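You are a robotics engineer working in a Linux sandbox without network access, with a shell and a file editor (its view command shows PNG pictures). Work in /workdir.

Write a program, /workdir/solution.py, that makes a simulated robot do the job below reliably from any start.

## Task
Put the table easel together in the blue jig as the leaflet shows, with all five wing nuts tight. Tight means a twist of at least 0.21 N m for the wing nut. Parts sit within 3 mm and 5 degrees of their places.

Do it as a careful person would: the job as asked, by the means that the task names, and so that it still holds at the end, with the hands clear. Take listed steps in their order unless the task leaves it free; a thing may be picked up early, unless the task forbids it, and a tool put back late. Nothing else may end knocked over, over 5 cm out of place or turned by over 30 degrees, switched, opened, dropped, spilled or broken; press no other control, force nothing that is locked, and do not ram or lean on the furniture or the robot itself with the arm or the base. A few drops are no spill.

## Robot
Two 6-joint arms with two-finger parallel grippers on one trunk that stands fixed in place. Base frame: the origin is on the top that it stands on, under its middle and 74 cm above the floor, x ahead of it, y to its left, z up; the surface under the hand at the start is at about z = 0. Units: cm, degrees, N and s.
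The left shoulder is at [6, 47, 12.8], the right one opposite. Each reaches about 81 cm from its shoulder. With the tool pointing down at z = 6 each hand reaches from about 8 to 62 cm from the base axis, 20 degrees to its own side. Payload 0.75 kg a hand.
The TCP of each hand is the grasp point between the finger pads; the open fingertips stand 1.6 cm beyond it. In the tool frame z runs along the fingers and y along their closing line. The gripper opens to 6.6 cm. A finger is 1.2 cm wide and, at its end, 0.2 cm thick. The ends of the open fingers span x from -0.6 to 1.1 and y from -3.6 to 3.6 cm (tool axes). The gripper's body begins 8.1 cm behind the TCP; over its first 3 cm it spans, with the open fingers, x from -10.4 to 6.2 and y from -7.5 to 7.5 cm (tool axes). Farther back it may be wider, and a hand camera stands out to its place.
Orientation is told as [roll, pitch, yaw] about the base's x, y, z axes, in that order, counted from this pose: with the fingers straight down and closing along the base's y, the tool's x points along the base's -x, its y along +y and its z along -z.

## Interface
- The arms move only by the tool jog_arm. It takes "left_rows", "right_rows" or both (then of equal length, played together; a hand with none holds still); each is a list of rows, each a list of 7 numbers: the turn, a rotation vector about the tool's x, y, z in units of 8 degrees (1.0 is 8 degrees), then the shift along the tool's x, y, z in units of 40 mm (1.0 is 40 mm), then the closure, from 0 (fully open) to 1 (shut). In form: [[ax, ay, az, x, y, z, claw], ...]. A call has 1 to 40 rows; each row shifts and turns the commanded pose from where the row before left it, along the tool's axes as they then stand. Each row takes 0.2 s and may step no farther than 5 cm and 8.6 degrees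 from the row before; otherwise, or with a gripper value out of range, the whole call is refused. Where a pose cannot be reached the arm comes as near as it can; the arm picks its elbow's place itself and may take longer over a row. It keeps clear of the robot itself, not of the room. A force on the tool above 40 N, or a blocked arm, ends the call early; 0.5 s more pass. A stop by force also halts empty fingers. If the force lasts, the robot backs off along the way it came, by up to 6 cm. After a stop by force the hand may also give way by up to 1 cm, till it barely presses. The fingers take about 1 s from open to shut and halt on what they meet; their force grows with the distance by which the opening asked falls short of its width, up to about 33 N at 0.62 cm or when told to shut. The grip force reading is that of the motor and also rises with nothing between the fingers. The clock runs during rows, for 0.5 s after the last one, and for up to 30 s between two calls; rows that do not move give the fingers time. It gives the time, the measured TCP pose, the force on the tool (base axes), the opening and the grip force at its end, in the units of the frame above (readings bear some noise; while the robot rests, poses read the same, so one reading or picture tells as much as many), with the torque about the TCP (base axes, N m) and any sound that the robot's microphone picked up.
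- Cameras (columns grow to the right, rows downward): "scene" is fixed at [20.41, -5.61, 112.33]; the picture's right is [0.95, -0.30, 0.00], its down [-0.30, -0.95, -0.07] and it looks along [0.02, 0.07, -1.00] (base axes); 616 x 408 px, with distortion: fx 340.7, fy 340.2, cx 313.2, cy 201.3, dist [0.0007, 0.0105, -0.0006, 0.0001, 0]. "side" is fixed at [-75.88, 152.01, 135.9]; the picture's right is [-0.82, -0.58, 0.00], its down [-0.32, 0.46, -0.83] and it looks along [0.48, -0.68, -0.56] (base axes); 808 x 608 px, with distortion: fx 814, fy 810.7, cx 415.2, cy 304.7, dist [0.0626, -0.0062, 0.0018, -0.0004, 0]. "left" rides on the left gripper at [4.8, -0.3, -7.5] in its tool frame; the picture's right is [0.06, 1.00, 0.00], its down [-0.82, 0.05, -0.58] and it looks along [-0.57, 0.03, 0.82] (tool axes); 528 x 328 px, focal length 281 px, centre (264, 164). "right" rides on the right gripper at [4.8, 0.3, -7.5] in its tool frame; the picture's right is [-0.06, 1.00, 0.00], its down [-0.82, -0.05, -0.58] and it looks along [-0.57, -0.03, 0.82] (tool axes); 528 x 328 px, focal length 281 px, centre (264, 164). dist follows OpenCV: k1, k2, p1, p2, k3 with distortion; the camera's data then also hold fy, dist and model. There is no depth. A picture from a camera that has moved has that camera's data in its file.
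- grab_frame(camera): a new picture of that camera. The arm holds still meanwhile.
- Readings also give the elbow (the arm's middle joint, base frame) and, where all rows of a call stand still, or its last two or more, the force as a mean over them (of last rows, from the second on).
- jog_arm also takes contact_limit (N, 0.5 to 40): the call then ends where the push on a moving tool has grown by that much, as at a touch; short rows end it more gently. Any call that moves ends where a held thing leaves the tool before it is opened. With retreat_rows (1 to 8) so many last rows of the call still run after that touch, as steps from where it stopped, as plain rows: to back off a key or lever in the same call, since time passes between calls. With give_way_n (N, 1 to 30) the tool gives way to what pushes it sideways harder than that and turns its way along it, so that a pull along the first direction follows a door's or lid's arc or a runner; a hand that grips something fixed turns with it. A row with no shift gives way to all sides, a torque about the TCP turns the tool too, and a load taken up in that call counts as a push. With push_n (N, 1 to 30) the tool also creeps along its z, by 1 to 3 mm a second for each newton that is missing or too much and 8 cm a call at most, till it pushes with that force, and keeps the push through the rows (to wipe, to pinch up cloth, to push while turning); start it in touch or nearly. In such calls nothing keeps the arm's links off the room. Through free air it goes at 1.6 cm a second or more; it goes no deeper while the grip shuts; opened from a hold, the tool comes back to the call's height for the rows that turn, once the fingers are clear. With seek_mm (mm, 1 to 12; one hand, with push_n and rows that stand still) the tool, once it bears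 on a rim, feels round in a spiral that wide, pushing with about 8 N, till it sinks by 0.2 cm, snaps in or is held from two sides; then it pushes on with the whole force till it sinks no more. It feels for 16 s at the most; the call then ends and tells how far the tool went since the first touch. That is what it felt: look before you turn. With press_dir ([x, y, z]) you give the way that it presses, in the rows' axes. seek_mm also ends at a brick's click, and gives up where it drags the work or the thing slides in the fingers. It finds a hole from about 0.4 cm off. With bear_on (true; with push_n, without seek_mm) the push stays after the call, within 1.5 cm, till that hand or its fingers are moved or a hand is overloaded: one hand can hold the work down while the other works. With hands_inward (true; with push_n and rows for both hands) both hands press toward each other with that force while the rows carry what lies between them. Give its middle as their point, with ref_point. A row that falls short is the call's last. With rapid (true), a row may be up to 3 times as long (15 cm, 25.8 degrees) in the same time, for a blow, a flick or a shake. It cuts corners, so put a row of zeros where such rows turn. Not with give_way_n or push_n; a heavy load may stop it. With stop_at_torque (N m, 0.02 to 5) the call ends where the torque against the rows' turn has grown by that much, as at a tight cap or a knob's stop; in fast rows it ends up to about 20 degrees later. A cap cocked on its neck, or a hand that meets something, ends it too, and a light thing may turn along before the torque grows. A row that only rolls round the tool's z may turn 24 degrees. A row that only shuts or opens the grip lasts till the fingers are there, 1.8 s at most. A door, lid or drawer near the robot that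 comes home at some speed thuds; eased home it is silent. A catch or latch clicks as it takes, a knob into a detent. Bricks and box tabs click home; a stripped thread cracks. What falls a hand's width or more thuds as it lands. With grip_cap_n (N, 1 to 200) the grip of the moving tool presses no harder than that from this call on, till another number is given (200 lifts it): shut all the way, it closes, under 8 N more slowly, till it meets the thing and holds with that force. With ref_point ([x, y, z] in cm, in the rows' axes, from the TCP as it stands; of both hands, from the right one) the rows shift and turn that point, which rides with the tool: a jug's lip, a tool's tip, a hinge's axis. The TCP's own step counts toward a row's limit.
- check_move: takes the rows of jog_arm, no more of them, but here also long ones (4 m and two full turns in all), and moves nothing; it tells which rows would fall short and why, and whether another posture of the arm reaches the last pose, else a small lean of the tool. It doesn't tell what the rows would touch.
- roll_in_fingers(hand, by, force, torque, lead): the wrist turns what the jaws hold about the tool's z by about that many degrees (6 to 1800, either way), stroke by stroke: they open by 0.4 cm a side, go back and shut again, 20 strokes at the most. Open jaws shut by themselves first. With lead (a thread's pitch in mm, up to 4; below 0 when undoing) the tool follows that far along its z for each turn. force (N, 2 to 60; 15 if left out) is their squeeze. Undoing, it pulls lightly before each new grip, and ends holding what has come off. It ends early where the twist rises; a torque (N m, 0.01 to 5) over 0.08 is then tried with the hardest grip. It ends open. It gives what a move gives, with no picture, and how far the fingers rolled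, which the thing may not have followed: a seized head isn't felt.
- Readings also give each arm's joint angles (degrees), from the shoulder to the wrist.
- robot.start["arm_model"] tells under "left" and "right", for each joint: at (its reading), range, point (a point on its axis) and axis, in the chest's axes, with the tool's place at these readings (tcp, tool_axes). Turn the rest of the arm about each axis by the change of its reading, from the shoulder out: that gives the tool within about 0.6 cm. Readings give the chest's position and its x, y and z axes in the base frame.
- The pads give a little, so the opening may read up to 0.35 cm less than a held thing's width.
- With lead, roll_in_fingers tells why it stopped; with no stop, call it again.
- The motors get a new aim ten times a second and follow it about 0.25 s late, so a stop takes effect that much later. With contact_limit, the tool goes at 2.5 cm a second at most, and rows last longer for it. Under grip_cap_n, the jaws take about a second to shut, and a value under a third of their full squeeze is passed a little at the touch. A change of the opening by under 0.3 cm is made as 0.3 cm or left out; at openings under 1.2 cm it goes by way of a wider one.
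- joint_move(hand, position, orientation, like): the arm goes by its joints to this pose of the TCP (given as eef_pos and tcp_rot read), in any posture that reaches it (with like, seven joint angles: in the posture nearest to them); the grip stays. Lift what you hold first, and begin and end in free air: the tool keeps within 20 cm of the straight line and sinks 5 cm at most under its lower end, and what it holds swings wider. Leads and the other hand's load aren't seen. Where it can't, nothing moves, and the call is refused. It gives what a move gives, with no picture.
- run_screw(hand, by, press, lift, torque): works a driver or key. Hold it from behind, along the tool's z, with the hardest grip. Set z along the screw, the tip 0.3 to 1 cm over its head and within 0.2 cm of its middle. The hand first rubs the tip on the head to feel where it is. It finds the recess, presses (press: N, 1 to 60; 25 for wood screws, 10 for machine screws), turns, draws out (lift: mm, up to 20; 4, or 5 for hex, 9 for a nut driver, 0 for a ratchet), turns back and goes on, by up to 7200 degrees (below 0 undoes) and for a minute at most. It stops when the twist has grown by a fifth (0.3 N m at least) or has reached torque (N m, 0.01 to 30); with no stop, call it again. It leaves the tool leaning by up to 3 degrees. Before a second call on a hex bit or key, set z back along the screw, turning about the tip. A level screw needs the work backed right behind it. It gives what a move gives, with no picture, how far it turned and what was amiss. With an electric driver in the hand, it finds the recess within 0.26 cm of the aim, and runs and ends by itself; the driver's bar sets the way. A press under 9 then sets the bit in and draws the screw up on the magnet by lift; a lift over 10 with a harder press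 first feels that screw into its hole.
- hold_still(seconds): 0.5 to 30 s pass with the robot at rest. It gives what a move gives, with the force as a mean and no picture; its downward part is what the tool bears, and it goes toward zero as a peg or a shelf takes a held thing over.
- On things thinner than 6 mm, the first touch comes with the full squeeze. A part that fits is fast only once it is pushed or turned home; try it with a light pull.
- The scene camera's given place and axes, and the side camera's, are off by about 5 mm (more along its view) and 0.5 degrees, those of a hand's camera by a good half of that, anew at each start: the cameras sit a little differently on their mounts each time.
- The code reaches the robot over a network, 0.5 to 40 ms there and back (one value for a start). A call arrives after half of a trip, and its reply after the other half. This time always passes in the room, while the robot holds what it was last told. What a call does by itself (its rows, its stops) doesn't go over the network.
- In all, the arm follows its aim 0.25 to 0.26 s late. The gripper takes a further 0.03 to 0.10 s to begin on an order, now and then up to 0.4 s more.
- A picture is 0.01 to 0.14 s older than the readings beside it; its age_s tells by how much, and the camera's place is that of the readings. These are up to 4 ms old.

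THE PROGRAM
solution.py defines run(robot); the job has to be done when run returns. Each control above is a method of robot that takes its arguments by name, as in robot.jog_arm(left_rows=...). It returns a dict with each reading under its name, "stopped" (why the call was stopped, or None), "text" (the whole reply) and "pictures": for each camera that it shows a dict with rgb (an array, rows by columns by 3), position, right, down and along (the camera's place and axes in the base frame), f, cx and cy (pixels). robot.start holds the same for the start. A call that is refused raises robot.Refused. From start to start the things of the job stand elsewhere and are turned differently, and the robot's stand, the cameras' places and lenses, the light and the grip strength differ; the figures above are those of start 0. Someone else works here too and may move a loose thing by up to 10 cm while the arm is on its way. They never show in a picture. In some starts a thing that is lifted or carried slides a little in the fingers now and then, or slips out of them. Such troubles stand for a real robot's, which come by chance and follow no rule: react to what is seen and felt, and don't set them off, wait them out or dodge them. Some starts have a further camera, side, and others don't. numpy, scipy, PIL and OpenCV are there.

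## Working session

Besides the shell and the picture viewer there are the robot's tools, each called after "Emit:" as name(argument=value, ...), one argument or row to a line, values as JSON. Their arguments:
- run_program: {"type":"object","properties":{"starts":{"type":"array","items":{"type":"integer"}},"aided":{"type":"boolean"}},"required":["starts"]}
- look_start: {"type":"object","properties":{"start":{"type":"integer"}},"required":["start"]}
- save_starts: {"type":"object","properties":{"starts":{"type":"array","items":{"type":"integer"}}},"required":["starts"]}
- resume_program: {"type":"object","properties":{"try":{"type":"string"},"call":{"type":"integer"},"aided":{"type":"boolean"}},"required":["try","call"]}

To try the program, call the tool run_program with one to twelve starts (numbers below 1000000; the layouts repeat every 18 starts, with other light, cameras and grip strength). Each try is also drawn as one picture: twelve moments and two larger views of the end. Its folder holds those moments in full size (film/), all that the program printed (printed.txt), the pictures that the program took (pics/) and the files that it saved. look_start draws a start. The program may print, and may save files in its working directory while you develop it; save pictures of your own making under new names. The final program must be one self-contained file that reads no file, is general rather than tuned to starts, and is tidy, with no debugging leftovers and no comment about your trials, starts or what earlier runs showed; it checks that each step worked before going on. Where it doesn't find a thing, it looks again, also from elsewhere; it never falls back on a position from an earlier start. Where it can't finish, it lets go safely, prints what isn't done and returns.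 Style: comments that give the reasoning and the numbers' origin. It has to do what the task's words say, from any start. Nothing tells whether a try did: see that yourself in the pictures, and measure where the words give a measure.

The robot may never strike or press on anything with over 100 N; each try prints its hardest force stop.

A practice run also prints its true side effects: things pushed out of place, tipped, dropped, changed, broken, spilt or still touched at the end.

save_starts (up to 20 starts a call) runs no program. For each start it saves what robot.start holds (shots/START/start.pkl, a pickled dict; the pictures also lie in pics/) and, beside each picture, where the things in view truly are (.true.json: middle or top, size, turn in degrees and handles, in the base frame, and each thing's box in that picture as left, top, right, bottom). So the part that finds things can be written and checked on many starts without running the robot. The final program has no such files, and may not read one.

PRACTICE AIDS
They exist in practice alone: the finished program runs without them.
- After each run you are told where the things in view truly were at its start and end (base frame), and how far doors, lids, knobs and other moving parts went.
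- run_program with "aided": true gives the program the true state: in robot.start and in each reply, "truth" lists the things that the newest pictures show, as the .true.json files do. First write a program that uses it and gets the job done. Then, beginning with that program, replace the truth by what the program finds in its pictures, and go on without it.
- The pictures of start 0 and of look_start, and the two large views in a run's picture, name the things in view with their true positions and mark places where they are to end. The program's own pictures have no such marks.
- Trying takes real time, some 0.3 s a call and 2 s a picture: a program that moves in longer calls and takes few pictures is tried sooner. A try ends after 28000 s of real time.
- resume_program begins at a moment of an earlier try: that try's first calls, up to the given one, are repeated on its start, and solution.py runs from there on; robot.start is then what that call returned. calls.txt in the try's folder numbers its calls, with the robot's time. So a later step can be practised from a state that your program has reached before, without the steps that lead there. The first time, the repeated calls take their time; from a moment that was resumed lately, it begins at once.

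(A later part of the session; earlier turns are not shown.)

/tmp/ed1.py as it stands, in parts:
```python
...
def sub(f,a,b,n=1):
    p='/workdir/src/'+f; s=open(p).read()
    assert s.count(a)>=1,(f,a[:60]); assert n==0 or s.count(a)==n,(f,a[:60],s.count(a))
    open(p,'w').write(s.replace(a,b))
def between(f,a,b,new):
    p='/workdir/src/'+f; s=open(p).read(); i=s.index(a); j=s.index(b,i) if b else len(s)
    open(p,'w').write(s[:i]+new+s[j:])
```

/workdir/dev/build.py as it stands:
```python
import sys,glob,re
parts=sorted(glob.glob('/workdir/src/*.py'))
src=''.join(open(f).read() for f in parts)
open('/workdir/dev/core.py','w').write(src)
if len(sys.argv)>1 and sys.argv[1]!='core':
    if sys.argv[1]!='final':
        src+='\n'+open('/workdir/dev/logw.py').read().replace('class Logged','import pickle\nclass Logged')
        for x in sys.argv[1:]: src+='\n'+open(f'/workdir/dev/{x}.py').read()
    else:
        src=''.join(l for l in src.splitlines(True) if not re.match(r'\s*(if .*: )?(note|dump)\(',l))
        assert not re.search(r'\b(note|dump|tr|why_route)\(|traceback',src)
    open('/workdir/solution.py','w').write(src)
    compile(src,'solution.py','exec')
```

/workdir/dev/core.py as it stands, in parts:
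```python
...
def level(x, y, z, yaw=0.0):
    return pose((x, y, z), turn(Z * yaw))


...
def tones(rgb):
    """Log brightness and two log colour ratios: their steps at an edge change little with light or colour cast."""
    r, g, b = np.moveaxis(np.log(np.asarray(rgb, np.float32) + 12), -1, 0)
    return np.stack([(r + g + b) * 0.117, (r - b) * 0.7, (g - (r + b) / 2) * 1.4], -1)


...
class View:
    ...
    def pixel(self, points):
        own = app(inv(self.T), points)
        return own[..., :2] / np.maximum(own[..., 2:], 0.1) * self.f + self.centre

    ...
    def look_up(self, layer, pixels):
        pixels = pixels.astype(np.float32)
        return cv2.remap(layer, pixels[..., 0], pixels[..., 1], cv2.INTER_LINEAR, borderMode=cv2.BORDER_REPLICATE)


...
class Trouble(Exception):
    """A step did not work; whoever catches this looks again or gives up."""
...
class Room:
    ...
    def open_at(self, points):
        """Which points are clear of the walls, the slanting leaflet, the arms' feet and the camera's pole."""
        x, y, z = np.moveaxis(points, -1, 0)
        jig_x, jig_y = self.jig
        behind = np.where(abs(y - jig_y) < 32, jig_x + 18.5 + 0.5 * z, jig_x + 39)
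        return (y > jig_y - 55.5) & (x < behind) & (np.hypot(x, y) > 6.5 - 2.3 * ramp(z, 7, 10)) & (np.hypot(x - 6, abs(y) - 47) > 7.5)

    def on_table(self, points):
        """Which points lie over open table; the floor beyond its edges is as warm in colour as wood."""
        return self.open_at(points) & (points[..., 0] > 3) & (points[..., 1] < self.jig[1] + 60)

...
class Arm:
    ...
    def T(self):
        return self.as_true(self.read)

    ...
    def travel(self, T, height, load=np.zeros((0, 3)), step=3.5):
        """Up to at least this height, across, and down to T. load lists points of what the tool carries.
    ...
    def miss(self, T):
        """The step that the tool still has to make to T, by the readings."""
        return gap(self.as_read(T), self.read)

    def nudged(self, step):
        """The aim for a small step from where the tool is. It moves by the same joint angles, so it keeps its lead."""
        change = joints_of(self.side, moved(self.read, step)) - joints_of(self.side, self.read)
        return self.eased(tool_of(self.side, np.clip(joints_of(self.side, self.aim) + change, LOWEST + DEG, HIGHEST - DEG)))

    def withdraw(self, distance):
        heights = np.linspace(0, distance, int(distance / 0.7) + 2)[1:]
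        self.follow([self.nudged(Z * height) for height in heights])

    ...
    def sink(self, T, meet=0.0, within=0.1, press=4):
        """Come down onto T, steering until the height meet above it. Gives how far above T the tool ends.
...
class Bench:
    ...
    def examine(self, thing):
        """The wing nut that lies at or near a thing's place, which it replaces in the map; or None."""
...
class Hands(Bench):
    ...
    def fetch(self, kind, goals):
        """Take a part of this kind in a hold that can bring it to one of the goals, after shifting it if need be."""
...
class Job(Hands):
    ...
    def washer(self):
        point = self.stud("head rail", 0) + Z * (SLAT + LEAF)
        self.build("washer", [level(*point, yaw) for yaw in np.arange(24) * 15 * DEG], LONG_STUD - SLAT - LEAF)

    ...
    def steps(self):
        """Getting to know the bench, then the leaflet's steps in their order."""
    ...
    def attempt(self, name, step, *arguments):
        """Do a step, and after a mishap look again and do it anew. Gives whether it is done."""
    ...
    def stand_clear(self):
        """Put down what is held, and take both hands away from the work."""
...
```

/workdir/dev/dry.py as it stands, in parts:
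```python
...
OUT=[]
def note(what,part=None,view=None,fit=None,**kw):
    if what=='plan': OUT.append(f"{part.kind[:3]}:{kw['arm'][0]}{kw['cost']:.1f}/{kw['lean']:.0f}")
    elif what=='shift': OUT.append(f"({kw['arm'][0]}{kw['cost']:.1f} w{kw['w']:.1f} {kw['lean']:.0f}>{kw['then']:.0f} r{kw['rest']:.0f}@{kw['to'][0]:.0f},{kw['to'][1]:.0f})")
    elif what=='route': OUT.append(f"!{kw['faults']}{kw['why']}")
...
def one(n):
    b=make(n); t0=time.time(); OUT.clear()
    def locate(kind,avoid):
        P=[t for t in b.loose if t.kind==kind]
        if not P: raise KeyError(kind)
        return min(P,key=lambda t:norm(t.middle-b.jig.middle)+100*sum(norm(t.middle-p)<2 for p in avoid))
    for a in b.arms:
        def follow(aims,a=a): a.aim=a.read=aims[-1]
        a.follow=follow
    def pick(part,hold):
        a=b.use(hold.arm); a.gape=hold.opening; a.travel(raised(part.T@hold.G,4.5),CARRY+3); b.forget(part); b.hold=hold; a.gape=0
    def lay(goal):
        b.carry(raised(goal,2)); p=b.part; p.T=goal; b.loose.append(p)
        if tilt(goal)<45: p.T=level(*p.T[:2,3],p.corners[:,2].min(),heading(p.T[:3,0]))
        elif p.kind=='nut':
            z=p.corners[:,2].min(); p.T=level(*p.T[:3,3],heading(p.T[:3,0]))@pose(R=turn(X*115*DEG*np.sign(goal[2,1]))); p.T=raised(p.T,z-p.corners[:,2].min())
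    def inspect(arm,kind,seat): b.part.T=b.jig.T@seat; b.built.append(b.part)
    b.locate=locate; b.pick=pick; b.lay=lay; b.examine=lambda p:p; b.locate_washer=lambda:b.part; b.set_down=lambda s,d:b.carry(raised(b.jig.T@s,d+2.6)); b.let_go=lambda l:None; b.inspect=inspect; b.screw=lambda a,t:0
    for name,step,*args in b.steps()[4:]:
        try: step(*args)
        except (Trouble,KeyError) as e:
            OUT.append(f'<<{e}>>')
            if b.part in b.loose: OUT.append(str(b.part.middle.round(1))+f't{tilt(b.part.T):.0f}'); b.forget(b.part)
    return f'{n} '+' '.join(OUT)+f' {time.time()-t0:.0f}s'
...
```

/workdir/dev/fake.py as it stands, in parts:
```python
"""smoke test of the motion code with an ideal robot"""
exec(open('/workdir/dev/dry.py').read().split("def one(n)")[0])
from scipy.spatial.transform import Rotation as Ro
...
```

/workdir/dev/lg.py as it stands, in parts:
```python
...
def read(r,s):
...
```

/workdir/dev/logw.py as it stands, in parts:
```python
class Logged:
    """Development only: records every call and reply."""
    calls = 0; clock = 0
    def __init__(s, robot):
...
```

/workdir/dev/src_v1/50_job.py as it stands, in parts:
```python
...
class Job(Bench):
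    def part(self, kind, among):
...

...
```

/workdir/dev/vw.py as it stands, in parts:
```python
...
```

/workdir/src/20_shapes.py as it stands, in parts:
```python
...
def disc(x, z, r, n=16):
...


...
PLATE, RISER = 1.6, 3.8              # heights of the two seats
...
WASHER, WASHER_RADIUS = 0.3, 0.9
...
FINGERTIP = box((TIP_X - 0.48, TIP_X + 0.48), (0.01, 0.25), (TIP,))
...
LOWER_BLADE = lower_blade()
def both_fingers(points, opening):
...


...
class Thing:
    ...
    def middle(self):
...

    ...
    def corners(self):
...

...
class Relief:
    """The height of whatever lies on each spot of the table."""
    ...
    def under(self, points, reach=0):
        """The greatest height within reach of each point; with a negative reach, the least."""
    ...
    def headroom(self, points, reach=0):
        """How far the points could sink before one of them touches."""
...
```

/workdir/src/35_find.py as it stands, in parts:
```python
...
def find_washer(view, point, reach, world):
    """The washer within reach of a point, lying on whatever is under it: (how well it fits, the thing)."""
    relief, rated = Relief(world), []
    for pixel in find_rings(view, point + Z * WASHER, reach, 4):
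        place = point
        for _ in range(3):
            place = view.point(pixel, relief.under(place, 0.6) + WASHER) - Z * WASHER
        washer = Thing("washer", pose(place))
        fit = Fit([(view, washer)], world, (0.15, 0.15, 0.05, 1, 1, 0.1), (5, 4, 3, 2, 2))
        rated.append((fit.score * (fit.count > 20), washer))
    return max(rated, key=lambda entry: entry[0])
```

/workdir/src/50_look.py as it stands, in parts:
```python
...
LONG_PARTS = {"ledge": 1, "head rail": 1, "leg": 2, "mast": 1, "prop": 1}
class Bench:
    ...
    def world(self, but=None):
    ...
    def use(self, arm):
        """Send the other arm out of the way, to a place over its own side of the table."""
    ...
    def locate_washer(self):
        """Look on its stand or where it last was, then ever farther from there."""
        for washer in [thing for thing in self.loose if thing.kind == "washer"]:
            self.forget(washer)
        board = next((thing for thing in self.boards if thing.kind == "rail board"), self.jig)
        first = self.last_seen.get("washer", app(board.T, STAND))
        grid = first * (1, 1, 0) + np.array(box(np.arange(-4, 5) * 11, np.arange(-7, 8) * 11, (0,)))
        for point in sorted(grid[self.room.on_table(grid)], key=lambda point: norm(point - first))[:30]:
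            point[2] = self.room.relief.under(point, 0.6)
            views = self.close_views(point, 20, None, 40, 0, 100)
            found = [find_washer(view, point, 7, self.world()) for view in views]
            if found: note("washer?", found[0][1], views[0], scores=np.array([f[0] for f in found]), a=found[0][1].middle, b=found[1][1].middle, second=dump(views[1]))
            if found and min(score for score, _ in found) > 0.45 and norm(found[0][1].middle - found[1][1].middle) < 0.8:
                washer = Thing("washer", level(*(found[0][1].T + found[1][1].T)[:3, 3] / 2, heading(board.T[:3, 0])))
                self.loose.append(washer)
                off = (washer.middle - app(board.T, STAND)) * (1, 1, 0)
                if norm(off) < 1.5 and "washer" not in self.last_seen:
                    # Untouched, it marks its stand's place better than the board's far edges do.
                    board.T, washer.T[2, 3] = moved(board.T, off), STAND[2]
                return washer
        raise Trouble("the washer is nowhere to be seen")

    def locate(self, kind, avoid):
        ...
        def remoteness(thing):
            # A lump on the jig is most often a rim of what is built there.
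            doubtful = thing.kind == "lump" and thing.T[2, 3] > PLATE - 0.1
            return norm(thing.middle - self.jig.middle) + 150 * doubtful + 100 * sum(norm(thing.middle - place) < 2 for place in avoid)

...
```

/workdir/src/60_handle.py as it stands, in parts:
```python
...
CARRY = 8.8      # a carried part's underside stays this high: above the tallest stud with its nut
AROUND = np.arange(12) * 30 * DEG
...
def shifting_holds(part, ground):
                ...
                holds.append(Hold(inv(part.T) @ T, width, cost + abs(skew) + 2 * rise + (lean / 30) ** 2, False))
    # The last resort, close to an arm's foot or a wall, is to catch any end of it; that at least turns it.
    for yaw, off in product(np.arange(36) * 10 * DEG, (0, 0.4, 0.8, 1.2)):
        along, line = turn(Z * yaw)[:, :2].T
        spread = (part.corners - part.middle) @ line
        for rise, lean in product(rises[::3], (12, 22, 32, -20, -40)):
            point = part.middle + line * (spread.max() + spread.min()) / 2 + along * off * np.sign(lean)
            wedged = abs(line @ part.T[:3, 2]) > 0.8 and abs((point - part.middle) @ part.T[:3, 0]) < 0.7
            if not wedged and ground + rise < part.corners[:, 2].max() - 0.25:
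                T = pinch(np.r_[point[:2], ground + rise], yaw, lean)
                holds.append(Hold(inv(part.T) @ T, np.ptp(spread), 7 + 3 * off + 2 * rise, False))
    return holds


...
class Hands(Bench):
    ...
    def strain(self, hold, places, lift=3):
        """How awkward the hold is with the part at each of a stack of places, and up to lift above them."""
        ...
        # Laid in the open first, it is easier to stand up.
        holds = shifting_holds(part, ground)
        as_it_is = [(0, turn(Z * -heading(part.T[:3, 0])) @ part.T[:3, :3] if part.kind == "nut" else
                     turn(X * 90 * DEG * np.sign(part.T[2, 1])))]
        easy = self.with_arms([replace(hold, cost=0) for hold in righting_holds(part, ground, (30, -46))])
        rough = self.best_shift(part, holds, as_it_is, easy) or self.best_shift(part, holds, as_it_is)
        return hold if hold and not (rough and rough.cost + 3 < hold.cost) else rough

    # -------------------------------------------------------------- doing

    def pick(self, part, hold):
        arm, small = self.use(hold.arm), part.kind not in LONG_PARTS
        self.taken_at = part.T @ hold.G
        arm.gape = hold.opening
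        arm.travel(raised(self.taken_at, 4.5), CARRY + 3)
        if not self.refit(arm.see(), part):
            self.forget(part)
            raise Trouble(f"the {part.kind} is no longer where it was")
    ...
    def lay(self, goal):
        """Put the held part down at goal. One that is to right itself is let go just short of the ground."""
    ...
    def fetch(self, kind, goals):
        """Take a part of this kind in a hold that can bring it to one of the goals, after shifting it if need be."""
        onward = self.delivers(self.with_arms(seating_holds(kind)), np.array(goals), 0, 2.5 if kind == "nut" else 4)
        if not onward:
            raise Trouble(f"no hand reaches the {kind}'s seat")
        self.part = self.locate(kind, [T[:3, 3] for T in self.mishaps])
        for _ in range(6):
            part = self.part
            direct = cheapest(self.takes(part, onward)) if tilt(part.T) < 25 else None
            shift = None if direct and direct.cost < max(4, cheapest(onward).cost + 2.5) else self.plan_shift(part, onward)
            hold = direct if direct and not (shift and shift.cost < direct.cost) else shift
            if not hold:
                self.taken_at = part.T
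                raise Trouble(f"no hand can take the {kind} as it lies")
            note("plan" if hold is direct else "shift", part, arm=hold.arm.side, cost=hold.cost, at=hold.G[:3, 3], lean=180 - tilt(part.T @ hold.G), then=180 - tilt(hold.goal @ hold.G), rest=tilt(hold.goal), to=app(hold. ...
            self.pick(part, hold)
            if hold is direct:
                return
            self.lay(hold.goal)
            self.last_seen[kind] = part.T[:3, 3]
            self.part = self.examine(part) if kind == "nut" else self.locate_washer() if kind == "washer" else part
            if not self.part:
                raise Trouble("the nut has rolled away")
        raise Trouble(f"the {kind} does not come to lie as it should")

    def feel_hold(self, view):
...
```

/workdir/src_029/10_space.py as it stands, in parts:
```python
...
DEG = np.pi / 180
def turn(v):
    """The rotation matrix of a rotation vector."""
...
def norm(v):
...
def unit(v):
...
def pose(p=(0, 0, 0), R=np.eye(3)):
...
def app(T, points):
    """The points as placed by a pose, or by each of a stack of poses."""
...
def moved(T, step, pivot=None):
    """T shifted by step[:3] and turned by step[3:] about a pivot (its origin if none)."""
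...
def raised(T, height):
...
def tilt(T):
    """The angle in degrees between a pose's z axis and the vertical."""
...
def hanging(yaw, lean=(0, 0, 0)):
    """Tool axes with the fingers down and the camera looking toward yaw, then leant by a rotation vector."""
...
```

```bash
cd /workdir && sed -n 75,131p src/10_space.py && cat > /tmp/e.py <<'EOF'
exec(open('/tmp/ed1.py').read())
f='60_handle.py'
sub(f,'if not wedged and ground + rise < part.corners[:, 2].max() - 0.25:','if not wedged and ground + rise < part.middle[2] + 0.3:')
sub(f,'''    # -------------------------------------------------------------- doing
''','''    def plan_push(self, part):
        """How shut fingers can push a small part 5 cm toward open ground: (cost, arm, the tool's first pose, the way)."""
        relief, plans = Relief(self.world(part)), []
        ground = min(part.corners[:, 2].min(), relief.under(part.middle, 0.4))
        leans = [(0, Z * 0)] + [(lean / 30, turn(Z * yaw) @ X * lean * DEG) for lean in (14, 28) for yaw in AROUND]
        costs, axes = map(np.array, zip(*((cost, hanging(yaw, lean)) for cost, lean in leans for yaw in AROUND)))
        tips = app(pose(np.zeros((len(axes), 3)), axes), both_fingers(FINGERTIP, 0))
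        for way, back, rise in product(disc(0, 0, 5, 24), (1.3, 1.8, 2.3), (0.1, 0.5)):
            track = part.middle + np.outer(np.linspace(0.3, 1, 6), way)
            if (relief.under(track, 0.8) > part.middle[2]).any() or not self.room.on_table(track).all():
                continue
            crowded = ((relief.under(track[-1] + disc(0, 0, 3)) > ground + 0.3).mean()
                       + 3 * (~self.room.open_at(track[-1] + disc(0, 0, 10))).mean())
            point = np.r_[part.middle[:2] - unit(np.array(way[:2])) * back, ground + rise]
            poses = pose(point - np.c_[tips.mean(1)[:, :2], tips[..., 2].min(1)], axes)
            blades = app(poses, both_fingers(LOWER_BLADE, 0))
            free = (self.room.relief.headroom(blades, 0.2) > 0) & (relief.headroom(blades + way, 0.2) > 0)
            for arm in self.arms if free.any() else ():
                total = costs[free] + sum(arm.strain(pose(shift) @ poses[free], 0) for shift in (Z * 0, Z * 3, way))
                plans.append((total.min() + 10 * crowded + back + 2 * rise, arm, poses[free][total.argmin()], np.array(way)))
        return min((plan for plan in plans if plan[0] < np.inf), key=lambda plan: plan[0], default=None)

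    # -------------------------------------------------------------- doing

    def push(self, part, arm, T, way):
        self.use(arm).gape = 0
        arm.travel(raised(T, 4), CARRY + 3)
        short = arm.sink(T, 0.5, 0.12)
        note("pushing", part, short=short, way=way, lean=180 - tilt(T), miss=arm.miss(T))
        if short > 0.55:
            raise Trouble(f"the fingers do not get down behind the {part.kind}")
        arm.follow([arm.nudged(way * share + Z * arm.pressed) for share in np.linspace(0.1, 1, 10)])
        arm.withdraw(3)
        part.T = moved(part.T, way * 0.7)
''')
between(f,'''            hold = direct if direct and not''','''            self.last_seen[kind] = part.T[:3, 3]''','''            hold = direct if direct and not (shift and shift.cost < direct.cost) else shift
            failures = sum(norm(T[:2, 3] - part.middle[:2]) < 2.5 for T in self.mishaps)
            push = kind not in LONG_PARTS and (not hold or hold.cost + 3 * failures > 9.5) and self.plan_push(part)
            self.taken_at = part.T
            if push:
                self.push(part, *push[1:])
            elif hold:
                note("plan" if hold is direct else "shift", part, arm=hold.arm.side, cost=hold.cost, at=hold.G[:3, 3], lean=180 - tilt(part.T @ hold.G), then=180 - tilt(hold.goal @ hold.G), rest=tilt(hold.goal), to=app(hold.goal, part.shape.middle), w=hold.width, open=hold.opening)
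                self.pick(part, hold)
                if hold is direct:
                    return
                self.lay(hold.goal)
            else:
                raise Trouble(f"no hand can take the {kind} as it lies")
''')
sub('50_look.py','sum(norm(thing.middle - place) < 2 for place in avoid)','sum(norm((thing.middle - place)[:2]) < 2.5 for place in avoid)')
# washer
sub('50_look.py','min(score for score, _ in found) > 0.45','min(score for score, _ in found) > 0.5')
sub('35_find.py','''        rated.append((fit.score * (fit.count > 20), washer))''','''        # The round body of a wing nut may fit too, but it is brass.
        brass = np.median(view.look_up(view.tones[..., 1], view.pixel(app(washer.T, [disc(0, WASHER, 0.6)])))) > view.cast + 0.12
        rated.append((fit.score * (fit.count > 20 and not brass), washer))''')
s=open('/workdir/dev/dry.py').read()
s=s.replace("b.screw=lambda a,t:0","b.screw=lambda *a:0; b.swing=lambda p:0; b.push=push")
s=s.replace("    def inspect(","    def push(part,arm,T,way): OUT.append(f'PUSH{way.round(1)}lean{180-tilt(T):.0f}'); part.T=moved(part.T,way*.7)\n    def inspect(")
s=s.replace("        a.follow=follow","        a.follow=follow; a.play=lambda *a,**k:None")
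open('/workdir/dev/dry.py','w').write(s)
EOF
python /tmp/e.py && python dev/build.py core && cd dev && time python dry.py 0 10 && cat t43.py
```

```text
    return pose(Z * height) @ T


def gap(A, B):
    """The step that moved() needs to take pose B to pose A."""
    return np.r_[A[:3, 3] - B[:3, 3], turn_of(A[:3, :3] @ B[:3, :3].T)]


def heading(v):
    return np.arctan2(v[..., 1], v[..., 0])


def tilt(T):
    """The angle in degrees between a pose's z axis and the vertical."""
    return np.arccos(np.clip(T[2, 2], -1, 1)) / DEG


# ------------------------------------------------------------------ kinematics
# Link lengths and joint ranges are those of robot.start["arm_model"]. Joint
# angles are counted alike on both arms here, the elbow's from square. The
# functions also take stacks of postures or poses, which the planning needs.

DOWN = np.diag([-1.0, 1.0, -1.0])        # the tool's axes at roll, pitch, yaw = 0
FLANGE = turn(Y * -90 * DEG) @ DOWN
SHOULDER = {"left": np.array([6, 47, 12.8]), "right": np.array([6, -47, 12.8])}
UPPER_ARM, FOREARM, HAND = np.array([6.0, 0, 30]), 30.0, 19.975
LOWEST = np.array([-175, -104, -65, -120, 12, -175]) * DEG
HIGHEST = np.array([175, 70, 88, 120, 126, 175]) * DEG


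def elbow_of(side, q):
    return SHOULDER[side] + about(2, q[..., 0]) @ about(1, q[..., 1]) @ UPPER_ARM


def tool_of(side, q):
    fore = about(2, q[..., 0]) @ about(1, q[..., 1] + q[..., 2])
    hand = fore @ about(0, q[..., 3]) @ about(1, q[..., 4]) @ about(0, q[..., 5])
    return pose(elbow_of(side, q) + fore[..., 0] * FOREARM + hand[..., 0] * HAND, hand @ FLANGE)


def joints_of(side, T):
    """Joint angles, elbow up. Out of reach the elbow comes out straight, beyond its range."""
    hand = T[..., :3, :3] @ FLANGE.T
    wrist = T[..., :3, 3] - hand[..., 0] * HAND - SHOULDER[side]
    upper = norm(UPPER_ARM)
    bend = np.arccos(np.clip((norm(wrist) ** 2 - upper ** 2 - FOREARM ** 2) / (2 * upper * FOREARM), -1, 1))
    rise = np.arctan2(wrist[..., 2], norm(wrist[..., :2])) + np.arctan2(FOREARM * np.sin(bend), upper + FOREARM * np.cos(bend))
    shoulder = np.arctan2(UPPER_ARM[2], UPPER_ARM[0]) - rise
    M = np.moveaxis(about(1, rise - bend) @ about(2, -heading(wrist)) @ hand, (-2, -1), (0, 1))
    return np.stack([heading(wrist), shoulder, bend - rise - shoulder, np.arctan2(M[1, 0], -M[2, 0]),
                     np.arccos(np.clip(M[0, 0], -1, 1)), np.arctan2(M[0, 1], M[0, 2])], -1)


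def hanging(yaw, lean=(0, 0, 0)):
    """Tool axes with the fingers down and the camera looking toward yaw, then leant by a rotation vector."""
    return turn(lean) @ turn(Z * yaw) @ DOWN

0 led:r0.0/0 hea:r0.0/0 (l1.0 w2.0 0>0 r0@30,-2) leg:r0.0/0 leg:l0.0/0 mas:l0.0/0 pro:l0.0/0 was:r0.1/0 (r2.4 w3.2 30>53 r32@38,-28) nut:r0.0/0 (r3.2 w3.2 30>54 r39@38,-32) nut:r0.0/0 PUSH[0. 5. 0.]lean28 (r1.5 w3.2 22>22 r115@26,-26) (r2.3 w3.2 30>53 r32@30,-26) nut:r0.3/4 (r2.4 w3.2 0>0 r64@34,-42) (r0.2 w3.2 0>0 r115@34,-38) (r2.3 w3.2 30>53 r32@36,-34) nut:r0.3/4 (r2.5 w3.2 0>0 r74@34,-42) (r0.2 w3.2 0>0 r115@34,-38) (r2.3 w3.2 30>53 r32@36,-34) (r2.8 w1.4 0>0 r0@8,-8) nut:l0.0/0 11s
10 led:r0.0/0 hea:r0.0/0 (l1.1 w2.0 15>15 r0@26,-7) leg:r0.0/0 leg:l0.0/0 mas:l0.5/0 pro:l0.1/10 was:r0.0/0 (r0.3 w3.2 0>0 r115@30,-32) (r2.3 w3.2 30>53 r32@34,-32) nut:r0.0/0 (r4.3 w0.2 15>15 r0@30,-32) nut:r0.0/0 (r2.4 w3.2 30>53 r32@32,-38) nut:r0.0/0 (r2.4 w3.2 30>53 r32@34,-38) nut:r0.0/0 (r2.6 w3.2 30>53 r32@34,-38) nut:r0.0/0 6s
from vw import *
import re
for d in sorted(glob.glob('/workdir/runs/029_start*')):
    run='029_'+d.split('start')[-1]; out=[]; neg=[]
    for line in open(d+'/notes.txt'):
        if 'washer?' not in line and 'hover washer' not in line: continue
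        for n in re.findall(r'#(\d+)',line):
            v,W,p=load(run,n); W=[t for t in W if t.kind!='washer']; b=[t for t in W if t.kind=='rail board'][0]; point=app(b.T,STAND)
            hover='hover' in line
            centre=point if hover else v.point(np.array([264,100.]),1.5)
            if len(out)+len(neg)>16: continue
            s,w=find_washer(v,centre,0.6 if hover else 7,W)
            vis=v.shows(v.pixel(point)) and abs(point-centre)[:2].max()<7
            (out if vis else neg).append('%s%.2f/%.1f'%('h'*hover,s,norm((w.middle-point)[:2])) if vis else '%.2f'%s)
    print(run,' '.join(out),'| neg',' '.join(neg))
real	0m11.644s
user	0m16.858s
sys	0m0.563s
```

```bash
cd /workdir/dev && python t43.py | cut -c1-200 && cat > e9.py <<'EOF'
def main(b,robot):
    for st in b.steps()[:2]: b.attempt(*st)
    def one(place,to):
        b.last_seen.pop('nut',0)
        old=b.locate
        def locate(kind,avoid):
            P=[t for t in b.loose if t.kind in('nut','lump') and norm(t.middle[:2]-place)<8]
            p=b.examine(min(P,key=lambda t:norm(t.middle[:2]-place)))
            if not p: raise Trouble('none')
            return p
        b.locate=locate
        b.fetch('nut',[level(*to,PLATE,yaw) for yaw in AROUND])
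        b.lay(b.hold.goal)
    for place,to in(((17.5,-38.3),(26,-8)),((26.6,-46.2),(30,-8)),((32.8,-46),(30,-2))):
        b.attempt('nut',one,np.array(place),to)
        if Logged.clock>700: break
    b.stand_clear()
EOF
cd .. && python dev/build.py d e9
```

```text
029_180 0.89/0.1 0.97/0.1 | neg 0.13 0.17 0.33 0.30 0.21 0.18 0.21 0.23 0.09 0.12 0.11 0.11 0.06 0.08 0.24
029_181  | neg 
029_182 0.87/0.2 0.95/0.1 | neg 0.16 0.11 0.21 0.16 0.21 0.22 0.26 0.18 0.11 0.16 0.09 0.16 0.05 0.08 0.21
029_183 0.89/0.1 0.95/0.0 h1.00/0.0 0.84/0.2 0.92/0.0 h0.87/0.1 0.92/0.1 0.92/0.0 h0.95/0.1 0.89/0.1 0.89/0.0 h0.84/0.1 0.84/0.1 0.87/0.1 h0.97/0.1 | neg 
029_184 1.00/0.1 0.97/0.0 | neg 0.24 0.24 0.29 0.37 0.11 0.21 0.18 0.11 0.32 0.09 0.13 0.16 0.26 0.35 0.16
029_185 0.89/0.1 1.00/0.0 h0.87/0.0 0.84/0.1 1.00/0.0 | neg 0.00 0.13 0.11 0.21 0.08 0.16 0.11 0.13 0.00 0.00 0.24 0.24
029_187 0.95/0.1 0.95/0.1 h0.79/0.0 0.95/0.0 0.87/0.1 h0.97/0.1 0.95/0.1 0.97/0.1 h0.87/0.1 | neg 
029_189 0.95/0.1 0.97/0.0 | neg 0.00 0.00 0.21 0.16 0.00 0.18 0.18 0.16 0.13 0.23 0.13 0.13 0.03 0.00 0.32
029_190 0.89/0.1 0.92/0.0 h0.95/0.0 | neg 
029_193 0.92/0.1 0.97/0.0 h1.00/0.0 0.92/0.1 0.92/0.0 | neg 0.13 0.16 0.18 0.21 0.29 0.32 0.13 0.18 0.18 0.45 0.34 0.21
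029_194 0.87/0.2 0.89/0.1 h0.92/0.1 | neg 
029_195 0.97/0.1 0.95/0.0 h0.87/0.0 | neg 
```

Emit:
run_program(
  starts=[0,18],
  aided=true,
)

```text
start 0: the program ran to its end; ended at 781 s after 545 calls; force stops 0; side effects: none; picture: runs/034_start0/film.png
truly, at the start (base frame, cm): picture ledge middle [27.0, -21.9, 3.7], turned -154.0 degrees; head rail middle [33.0, -31.3, 3.0], turned 0.0 degrees; easel leg middle [32.0, 42.7, 1.7], turned -88.0 degrees; easel leg middle [32.3, 37.1, 1.7], turned -88.0 degrees; easel mast middle [32.6, 31.5, 1.7], turned -88.0 degrees; hinged prop middle [44.9, 27.3, 1.5], turned -68.0 degrees; thick washer middle [42.0, -40.1, 2.1], turned -90.0 degrees; wing nut middle [17.5, -38.3, 0.5], turned -100.0 degrees; wing nut middle [26.6, -46.2, 0.9], turned -134.0 degrees; wing nut middle [40.6, -26.4, 1.6], turned 7.0 degrees; wing nut middle [32.8, -46.0, 1.0], turned 153.0 degrees; wing nut middle [46.3, -34.8, 1.6], turned 20.0 degrees; easel jig middle [30.5, -1.6, 2.4], turned -90.0 degrees; rail board middle [33.0, -34.1, 1.0], turned -90.0 degrees; prop leg middle [33.6, 22.8, 1.6], turned to 0.0 degrees (shut 0.0, open 30.0); easel leaflet middle [61.5, -10.7, 13.3], turned -91.0 degrees
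truly, at the end (base frame, cm): picture ledge middle [26.9, -21.7, 3.6], turned -155.0 degrees; head rail middle [33.1, -31.2, 3.0], turned 0.0 degrees; easel leg middle [32.0, 42.7, 1.7], turned -88.0 degrees; easel leg middle [32.3, 37.1, 1.7], turned -88.0 degrees; easel mast middle [32.6, 31.5, 1.7], turned -88.0 degrees; hinged prop middle [44.9, 27.3, 1.5], turned -68.0 degrees; thick washer middle [42.1, -40.0, 2.1], turned -90.0 degrees; wing nut middle [25.3, -7.9, 2.5], turned 179.0 degrees; wing nut middle [29.3, -7.9, 2.5], turned 0.0 degrees; wing nut middle [40.6, -26.2, 1.6], turned 7.0 degrees; wing nut middle [29.2, -1.9, 2.5], turned 169.0 degrees; wing nut middle [46.8, -34.7, 1.4], turned 27.0 degrees; rail board middle [33.1, -34.0, 1.0], turned -90.0 degrees; leg board middle [32.4, 34.3, 0.6], turned -88.0 degrees; prop leg middle [33.6, 22.8, 1.6], turned to 0.0 degrees (shut 0.0, open 30.0); blue team shirt middle [60.4, 37.0, 3.1], its own corners (two of the hem, then the upper outer ends) [[63.6, 38.2, 0.9], [61.0, 38.8, 0.1], [54.6, 45.7, 0.1], [63.1, 27.1, 0.2]], the middle of its top edge [56.0, 35.4, 0.2], 21% lying open
truly, parts that move: prop leg turns from 0 (shut) to 30 (open) degrees: 0 at the start, 0 to 0 on the way, 0 at the end
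Trouble with nut: the fingers did not close on the nut.
Trouble with nut: the right arm was stopped: stopped in row 4 (right hand): the held thing left the tool; the commanded pose is now the measured one.

start 18: the program ran to its end; ended at 1031 s after 714 calls; force stops 0; side effects: none; picture: runs/034_start18/film.png
truly, at the start (base frame, cm): picture ledge middle [27.0, -21.9, 3.7], turned -154.0 degrees; head rail middle [33.0, -31.3, 3.0], turned 0.0 degrees; easel leg middle [32.0, 42.7, 1.7], turned -88.0 degrees; easel leg middle [32.3, 37.1, 1.7], turned -88.0 degrees; easel mast middle [32.6, 31.5, 1.7], turned -88.0 degrees; hinged prop middle [44.9, 27.3, 1.5], turned -68.0 degrees; thick washer middle [42.0, -40.1, 2.1], turned -90.0 degrees; wing nut middle [17.5, -38.3, 0.5], turned -100.0 degrees; wing nut middle [26.6, -46.2, 0.9], turned -134.0 degrees; wing nut middle [40.6, -26.4, 1.6], turned 7.0 degrees; wing nut middle [32.8, -46.0, 1.0], turned 153.0 degrees; wing nut middle [46.3, -34.8, 1.6], turned 20.0 degrees; easel jig middle [30.5, -1.6, 2.4], turned -90.0 degrees; prop leg middle [33.6, 22.8, 1.6], turned to 0.0 degrees (shut 0.0, open 30.0); rail board middle [33.0, -34.1, 1.0], turned -90.0 degrees; easel leaflet middle [61.5, -10.7, 13.3], turned -91.0 degrees
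truly, at the end (base frame, cm): picture ledge middle [26.9, -21.6, 3.7], turned -152.0 degrees; head rail middle [33.0, -31.2, 3.0], turned 0.0 degrees; easel leg middle [32.0, 42.7, 1.7], turned -88.0 degrees; easel leg middle [32.3, 37.1, 1.7], turned -88.0 degrees; easel mast middle [32.6, 31.5, 1.7], turned -88.0 degrees; hinged prop middle [44.9, 27.3, 1.5], turned -68.0 degrees; thick washer middle [42.0, -40.0, 2.1], turned -90.0 degrees; wing nut middle [25.3, -7.9, 2.5], turned -179.0 degrees; wing nut middle [11.3, -19.8, 0.5], turned 30.0 degrees; wing nut middle [40.6, -26.2, 1.6], turned 7.0 degrees; wing nut middle [29.3, -7.9, 2.5], turned 0.0 degrees; wing nut middle [46.7, -34.7, 1.4], turned 28.0 degrees; rail board middle [33.0, -33.9, 1.0], turned -90.0 degrees; leg board middle [32.4, 34.3, 0.6], turned -88.0 degrees; prop leg middle [33.6, 22.8, 1.6], turned to 0.0 degrees (shut 0.0, open 30.0); blue team shirt middle [60.4, 37.0, 3.1], its own corners (two of the hem, then the upper outer ends) [[63.6, 38.2, 0.9], [61.0, 38.8, 0.1], [54.6, 45.7, 0.1], [63.1, 27.1, 0.2]], the middle of its top edge [56.0, 35.4, 0.2], 21% lying open
truly, parts that move: prop leg turns from 0 (shut) to 30 (open) degrees: 0 at the start, 0 to 0 on the way, 0 at the end
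Trouble with nut: the fingers did not close on the nut.
Trouble with nut: the nut does not come to lie as it should.
Trouble with nut: the fingers did not close on the nut.
```

```bash
cd /workdir; for s in 0 18; do grep -v "oblong\|\] is \|hover\|lumps\|still" runs/034_start$s/notes.txt | sed 's/rating=//; s/ at=[^ ]*//; s/miss=[^ ]*//' | cut -c1-150; done
```

```text
[14|24s] calibrated n=6 misfit=0.70 jig=31.20,-1.71
[22|34s] board rail board 0.63/530 share=0.862796425819397 p=33.54,-33.96,0.92 yaw=-0.05
[34|60s] nut? nut #7 2.50 score=0.73 rest=0.04 p=18.11,-38.24,0.54 tilt=114.98 roll=-0.00 tr=[17.5,-38.3,0.5]y-100.0t115
[34|60s] shift nut arm=right cost=2.43 lean=15.00 then=15.00 rest=114.98 to=12.00,-20.00,0.53 w=3.20 open=5.00
[61|92s] gripped nut short=-0.05 opening=0.91  pressed=0.00 F=3.90
[74|108s] laid nut short=0.01 pressed=0.05 opening=0.91 F=7.50
[80|120s] nut? nut #10 2.56 score=0.76 rest=0.07 p=12.69,-20.84,0.53 tilt=114.97 roll=0.05 tr=[12.0,-20.7,0.5]y-80.0t115
[80|120s] shift nut arm=right cost=0.15 lean=0.00 then=0.00 rest=114.97 to=10.00,-18.00,0.53 w=3.20 open=5.00
[101|148s] gripped nut short=-0.14 opening=3.07  pressed=0.26 F=7.30
[114|164s] laid nut short=-0.03 pressed=0.00 opening=3.07 F=4.90
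[120|176s] nut? nut #13 2.67 score=0.78 rest=0.04 p=10.03,-18.04,0.53 tilt=115.03 roll=0.06 tr=[9.3,-17.9,0.5]y-120.0t115
[120|176s] shift nut arm=right cost=0.28 lean=0.00 then=0.00 rest=115.03 to=12.00,-22.00,0.53 w=3.20 open=5.00
[140|203s] gripped nut short=-0.14 opening=3.10  pressed=0.17 F=11.30
[154|220s] laid nut short=-0.01 pressed=0.04 opening=3.07 F=4.60
[160|233s] nut? nut #16 2.61 score=0.74 rest=0.16 p=12.06,-21.97,0.53 tilt=115.03 roll=-0.01 tr=[11.4,-21.8,0.5]y-151.0t115
[160|233s] shift nut arm=right cost=3.70 lean=25.00 then=51.03 rest=39.00 to=10.00,-18.00,1.11 w=3.20 open=5.00
[181|261s] gripped nut short=-0.10 opening=3.07  pressed=0.15 F=7.80
[193|278s] laid nut short=-0.00 pressed=0.00 opening=3.07 F=2.50
[199|289s] nut? nut #19 2.61 score=0.98 rest=0.08 p=9.31,-18.02,0.88 tilt=0.03 roll=0.03 tr=[8.5,-17.9,0.9]y-92.0t0
[199|289s] plan nut arm=right cost=0.00 lean=0.03 then=0.00 rest=0.00 to=26.00,-8.00,2.48 w=1.36 open=3.16
[219|312s] gripped nut short=-0.15 opening=1.25  pressed=0.21 F=3.90
[233|330s] laid nut short=-0.05 pressed=0.26 opening=1.25 F=12.50
[239|342s] nut? nut #22 2.45 score=0.68 rest=0.01 p=27.16,-46.18,0.90 tilt=72.91 roll=28.20 tr=[26.6,-46.2,0.9]y-134.0t74
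[239|342s] shift nut arm=right cost=5.10 lean=15.00 then=15.00 rest=72.91 to=28.00,-40.00,1.98 w=2.73 open=3.93
[261|371s] gripped nut short=0.01 opening=1.39  pressed=0.05 F=3.10
[276|388s] laid nut short=0.12 pressed=0.13 opening=0.89 F=13.60
[282|401s] nut? nut #25 2.80 score=0.82 rest=0.08 p=26.61,-40.15,1.78 tilt=88.06 roll=18.44 tr=[26.1,-40.1,1.7]y-156.0t90
[282|401s] shift nut arm=right cost=0.72 lean=0.00 then=0.00 rest=88.06 to=12.00,-20.00,0.71 w=3.04 open=4.84
[304|429s] gripped nut short=-0.12 opening=0.00  pressed=0.13 F=12.30
[304|429s] TROUBLE step=nut why=the fingers did not close on the nut
[316|454s] nut? nut #28 2.46 score=0.94 rest=0.08 p=27.96,-41.55,1.95 tilt=0.05 roll=0.02 tr=[27.4,-41.6,2.0]y56.0t0
[316|454s] plan nut arm=right cost=0.00 lean=0.05 then=0.00 rest=0.00 to=30.00,-8.00,2.48 w=1.36 open=3.16
[338|478s] gripped nut short=-0.09 opening=1.25  pressed=0.21 F=9.20
[352|496s] laid nut short=0.00 pressed=0.26 opening=1.25 F=11.50
[358|508s] nut? nut #31 2.06 score=0.68 rest=0.04 p=33.42,-45.95,0.95 tilt=68.38 roll=29.17 tr=[32.9,-46.0,0.9]y153.0t71
[358|508s] shift nut arm=right cost=6.18 lean=30.00 then=30.00 rest=68.38 to=34.00,-42.00,2.02 w=2.75 open=3.95
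[374|532s] gripped nut short=0.49 opening=0.79  pressed=0.16 F=5.60
[375|533s] TROUBLE step=nut why=the right arm was stopped: stopped in row 4 (right hand): the held thing left the tool; the commanded pose is 
[388|555s] nut? nut #34 2.30 score=0.74 rest=0.10 p=34.91,-46.32,0.90 tilt=73.03 roll=26.25 tr=[34.4,-46.4,0.8]y118.0t77
[388|555s] shift nut arm=right cost=4.19 lean=0.00 then=0.00 rest=73.03 to=34.00,-42.00,1.97 w=1.96 open=3.76
[408|580s] gripped nut short=-0.07 opening=1.61  pressed=0.23 F=9.10
[421|597s] laid nut short=0.07 pressed=0.01 opening=1.01 F=4.40
[427|608s] nut? nut #37 2.60 score=0.78 rest=0.15 p=33.42,-43.01,1.60 tilt=114.99 roll=-0.01 tr=[32.9,-43.0,1.6]y-71.0t115
[427|608s] shift nut arm=right cost=0.14 lean=0.00 then=0.00 rest=114.99 to=34.00,-40.00,1.60 w=3.20 open=5.00
[447|632s] gripped nut short=-0.06 opening=3.07  pressed=0.17 F=9.00
[460|648s] laid nut short=0.02 pressed=0.00 opening=3.07 F=4.70
[466|662s] nut? nut #40 2.63 score=0.74 rest=0.08 p=34.07,-39.80,1.61 tilt=115.03 roll=0.02 tr=[33.5,-39.8,1.6]y-2.0t115
[466|662s] shift nut arm=right cost=3.63 lean=25.00 then=51.03 rest=39.00 to=32.00,-42.00,2.19 w=3.20 open=5.00
[486|688s] gripped nut short=0.03 opening=3.07  pressed=0.28 F=5.20
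[500|715s] laid nut short=0.07 pressed=0.06 opening=3.07 F=5.20
[506|730s] nut? nut #43 2.41 score=0.90 rest=0.04 p=32.55,-42.37,1.95 tilt=0.04 roll=0.04 tr=[32.0,-42.4,2.0]y-118.0t0
[506|730s] plan nut arm=right cost=0.00 lean=0.04 then=0.00 rest=0.00 to=30.00,-2.00,2.48 w=1.36 open=3.16
[527|753s] gripped nut short=-0.07 opening=1.25  pressed=0.27 F=9.50
[540|770s] laid nut short=0.04 pressed=0.28 opening=1.22 F=10.80
[545|781s] end real=1036.11
[14|24s] calibrated n=6 misfit=0.74 jig=31.18,-1.73
[22|34s] board rail board 0.63/509 share=0.8395312428474426 p=33.43,-34.09,0.91 yaw=-0.23
[35|64s] nut? nut #7 2.57 score=0.78 rest=0.01 p=18.12,-38.29,0.53 tilt=114.98 roll=0.03 tr=[17.5,-38.3,0.5]y-100.0t115
[35|64s] shift nut arm=right cost=2.72 lean=22.00 then=22.00 rest=114.98 to=12.00,-20.00,0.53 w=3.20 open=5.00
[62|96s] gripped nut short=0.02 opening=0.00  pressed=0.10 F=3.80
[62|96s] TROUBLE step=nut why=the fingers did not close on the nut
[74|126s] nut? nut #10 2.56 score=0.74 rest=0.05 p=17.76,-38.91,0.53 tilt=114.96 roll=0.01 tr=[17.2,-38.9,0.5]y-102.0t115
[97|155s] pushing nut short=0.02 way=-1.29,4.83,0.00 lean=28.00 
[103|170s] nut? nut #12 1.30 score=0.53 rest=0.14 p=17.18,-37.82,0.53 tilt=115.05 roll=0.02 tr=[16.5,-37.9,0.5]y-98.0t115
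[103|170s] shift nut arm=right cost=5.11 lean=15.00 then=15.00 rest=115.05 to=12.00,-20.00,0.53 w=2.68 open=3.48
[131|203s] gripped nut short=-0.13 opening=0.94  pressed=0.15 F=11.40
[144|219s] laid nut short=0.00 pressed=0.00 opening=0.94 F=4.80
[150|231s] nut? nut #15 2.55 score=0.73 rest=0.01 p=12.10,-21.32,0.53 tilt=114.98 roll=0.01 tr=[11.5,-21.2,0.5]y-84.0t115
[150|231s] shift nut arm=right cost=0.16 lean=0.00 then=0.00 rest=114.98 to=10.00,-18.00,0.53 w=3.20 open=5.00
[172|260s] gripped nut short=-0.15 opening=3.09  pressed=0.25 F=11.70
[184|274s] laid nut short=0.05 pressed=0.06 opening=3.07 F=3.30
[190|287s] nut? nut #18 2.54 score=0.75 rest=0.04 p=9.92,-18.18,0.54 tilt=118.61 roll=0.70 tr=[9.3,-18.0,0.5]y-120.0t115
[190|287s] shift nut arm=right cost=0.28 lean=0.00 then=0.00 rest=118.61 to=12.00,-22.00,0.54 w=3.20 open=5.00
[210|314s] gripped nut short=-0.12 opening=3.07  pressed=0.21 F=10.50
[223|330s] laid nut short=0.04 pressed=0.00 opening=3.07 F=4.20
[229|343s] nut? nut #21 2.57 score=0.70 rest=0.02 p=11.91,-22.14,0.53 tilt=115.02 roll=-0.02 tr=[11.3,-22.0,0.5]y-150.0t115
[229|343s] shift nut arm=right cost=2.94 lean=30.00 then=53.02 rest=32.00 to=10.00,-18.00,1.11 w=3.20 open=5.00
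[251|372s] gripped nut short=-0.03 opening=3.07  pressed=0.20 F=1.90
[264|390s] laid nut short=0.06 pressed=0.09 opening=3.07 F=7.80
[270|401s] nut? nut #24 2.54 score=0.94 rest=0.03 p=9.21,-18.04,0.88 tilt=0.02 roll=0.01 tr=[8.6,-17.8,0.9]y-92.0t0
[270|401s] plan nut arm=right cost=0.00 lean=0.02 then=0.00 rest=0.00 to=26.00,-8.00,2.48 w=1.36 open=3.16
[290|425s] gripped nut short=-0.15 opening=1.25  pressed=0.18 F=7.10
[304|443s] laid nut short=0.00 pressed=0.28 opening=1.25 F=11.10
[310|455s] nut? nut #27 2.62 score=0.83 rest=0.01 p=27.18,-46.19,0.89 tilt=74.08 roll=28.05 tr=[26.6,-46.2,0.9]y-134.0t74
[310|455s] shift nut arm=right cost=5.10 lean=15.00 then=15.00 rest=74.08 to=28.00,-40.00,1.96 w=2.73 open=3.93
[331|482s] gripped nut short=0.00 opening=1.47  pressed=0.00 F=4.00
[347|500s] laid nut short=0.09 pressed=0.11 opening=0.67 F=15.50
[353|513s] nut? nut #30 2.58 score=0.67 rest=0.05 p=27.00,-39.46,1.60 tilt=114.99 roll=-0.01 tr=[26.4,-39.4,1.6]y-108.0t115
[353|513s] shift nut arm=right cost=0.72 lean=0.00 then=0.00 rest=114.99 to=12.00,-20.00,0.53 w=3.20 open=5.00
[375|540s] gripped nut short=-0.08 opening=3.09  pressed=0.19 F=11.70
[388|560s] laid nut short=0.07 pressed=0.00 opening=3.07 F=4.60
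[394|573s] nut? nut #33 2.60 score=0.73 rest=0.00 p=11.84,-20.07,0.53 tilt=115.04 roll=-0.02 tr=[11.2,-19.9,0.5]y32.0t115
[394|573s] shift nut arm=right cost=0.17 lean=0.00 then=0.00 rest=115.04 to=8.00,-18.00,0.53 w=3.20 open=5.00
[415|602s] gripped nut short=-0.11 opening=3.07  pressed=0.27 F=11.40
[428|617s] laid nut short=-0.00 pressed=0.00 opening=3.07 F=4.70
[434|629s] nut? nut #36 2.59 score=0.74 rest=0.04 p=7.92,-18.20,0.53 tilt=115.02 roll=0.04 tr=[7.2,-18.0,0.5]y61.0t115
[434|629s] shift nut arm=right cost=0.21 lean=0.00 then=0.00 rest=115.02 to=12.00,-20.00,0.53 w=3.20 open=5.00
[456|659s] gripped nut short=-0.13 opening=3.07  pressed=0.24 F=11.40
[468|674s] laid nut short=0.09 pressed=0.00 opening=3.07 F=5.30
[474|686s] nut? nut #39 2.63 score=0.74 rest=0.00 p=11.99,-20.08,0.53 tilt=115.04 roll=-0.01 tr=[11.3,-19.9,0.5]y30.0t115
[474|686s] shift nut arm=right cost=0.17 lean=0.00 then=0.00 rest=115.04 to=8.00,-18.00,0.53 w=3.20 open=5.00
[494|714s] gripped nut short=-0.11 opening=3.09  pressed=0.16 F=10.50
[507|730s] laid nut short=0.08 pressed=0.04 opening=3.07 F=4.30
[513|741s] nut? nut #42 2.66 score=0.77 rest=0.00 p=7.83,-18.00,0.53 tilt=115.01 roll=0.06 tr=[7.1,-17.8,0.5]y59.0t115
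[513|741s] shift nut arm=right cost=0.22 lean=0.00 then=0.00 rest=115.01 to=12.00,-20.00,0.53 w=3.20 open=5.00
[534|770s] gripped nut short=-0.13 opening=3.07  pressed=0.29 F=10.30
[547|786s] laid nut short=0.07 pressed=0.05 opening=3.07 F=4.20
[553|798s] nut? nut #45 2.62 score=0.74 rest=0.00 p=11.94,-19.99,0.53 tilt=115.03 roll=-0.01 tr=[11.3,-19.8,0.5]y30.0t115
[553|798s] TROUBLE step=nut why=the nut does not come to lie as it should
[565|826s] nut? nut #47 2.07 score=0.68 rest=0.03 p=33.42,-45.99,1.02 tilt=70.62 roll=29.42 tr=[32.9,-46.0,0.9]y152.0t72
[565|826s] shift nut arm=right cost=9.38 lean=12.00 then=12.00 rest=70.62 to=34.00,-42.00,2.00 w=2.42 open=4.22
[585|851s] gripped nut short=-0.11 opening=0.00  pressed=0.16 F=9.80
[585|851s] TROUBLE step=nut why=the fingers did not close on the nut
[597|875s] nut? nut #50 2.11 score=0.75 rest=0.03 p=33.27,-45.85,1.01 tilt=70.63 roll=28.85 tr=[32.7,-45.8,0.9]y154.0t72
[597|875s] shift nut arm=right cost=6.18 lean=30.00 then=30.00 rest=70.63 to=34.00,-42.00,2.00 w=2.74 open=3.94
[616|901s] gripped nut short=0.01 opening=0.98  pressed=0.03 F=4.90
[630|917s] laid nut short=0.12 pressed=0.26 opening=0.98 F=12.60
[636|928s] nut? nut #53 2.43 score=0.77 rest=0.00 p=35.12,-41.33,1.61 tilt=114.98 roll=-0.04 tr=[34.6,-41.3,1.6]y143.0t115
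[636|928s] shift nut arm=right cost=3.04 lean=25.00 then=50.98 rest=39.00 to=32.00,-40.00,2.19 w=3.20 open=5.00
[655|950s] gripped nut short=0.07 opening=3.07  pressed=0.20 F=6.30
[669|969s] laid nut short=0.06 pressed=0.03 opening=3.07 F=5.80
[675|980s] nut? nut #56 2.46 score=0.93 rest=0.00 p=31.22,-39.55,1.95 tilt=0.06 roll=0.04 tr=[30.7,-39.5,2.0]y64.0t0
[675|980s] plan nut arm=right cost=0.00 lean=0.06 then=0.00 rest=0.00 to=30.00,-8.00,2.48 w=1.36 open=3.16
[695|1002s] gripped nut short=-0.06 opening=1.25  pressed=0.15 F=8.00
[709|1020s] laid nut short=0.08 pressed=0.32 opening=1.25 F=11.40
[714|1030s] end real=1347.33
```

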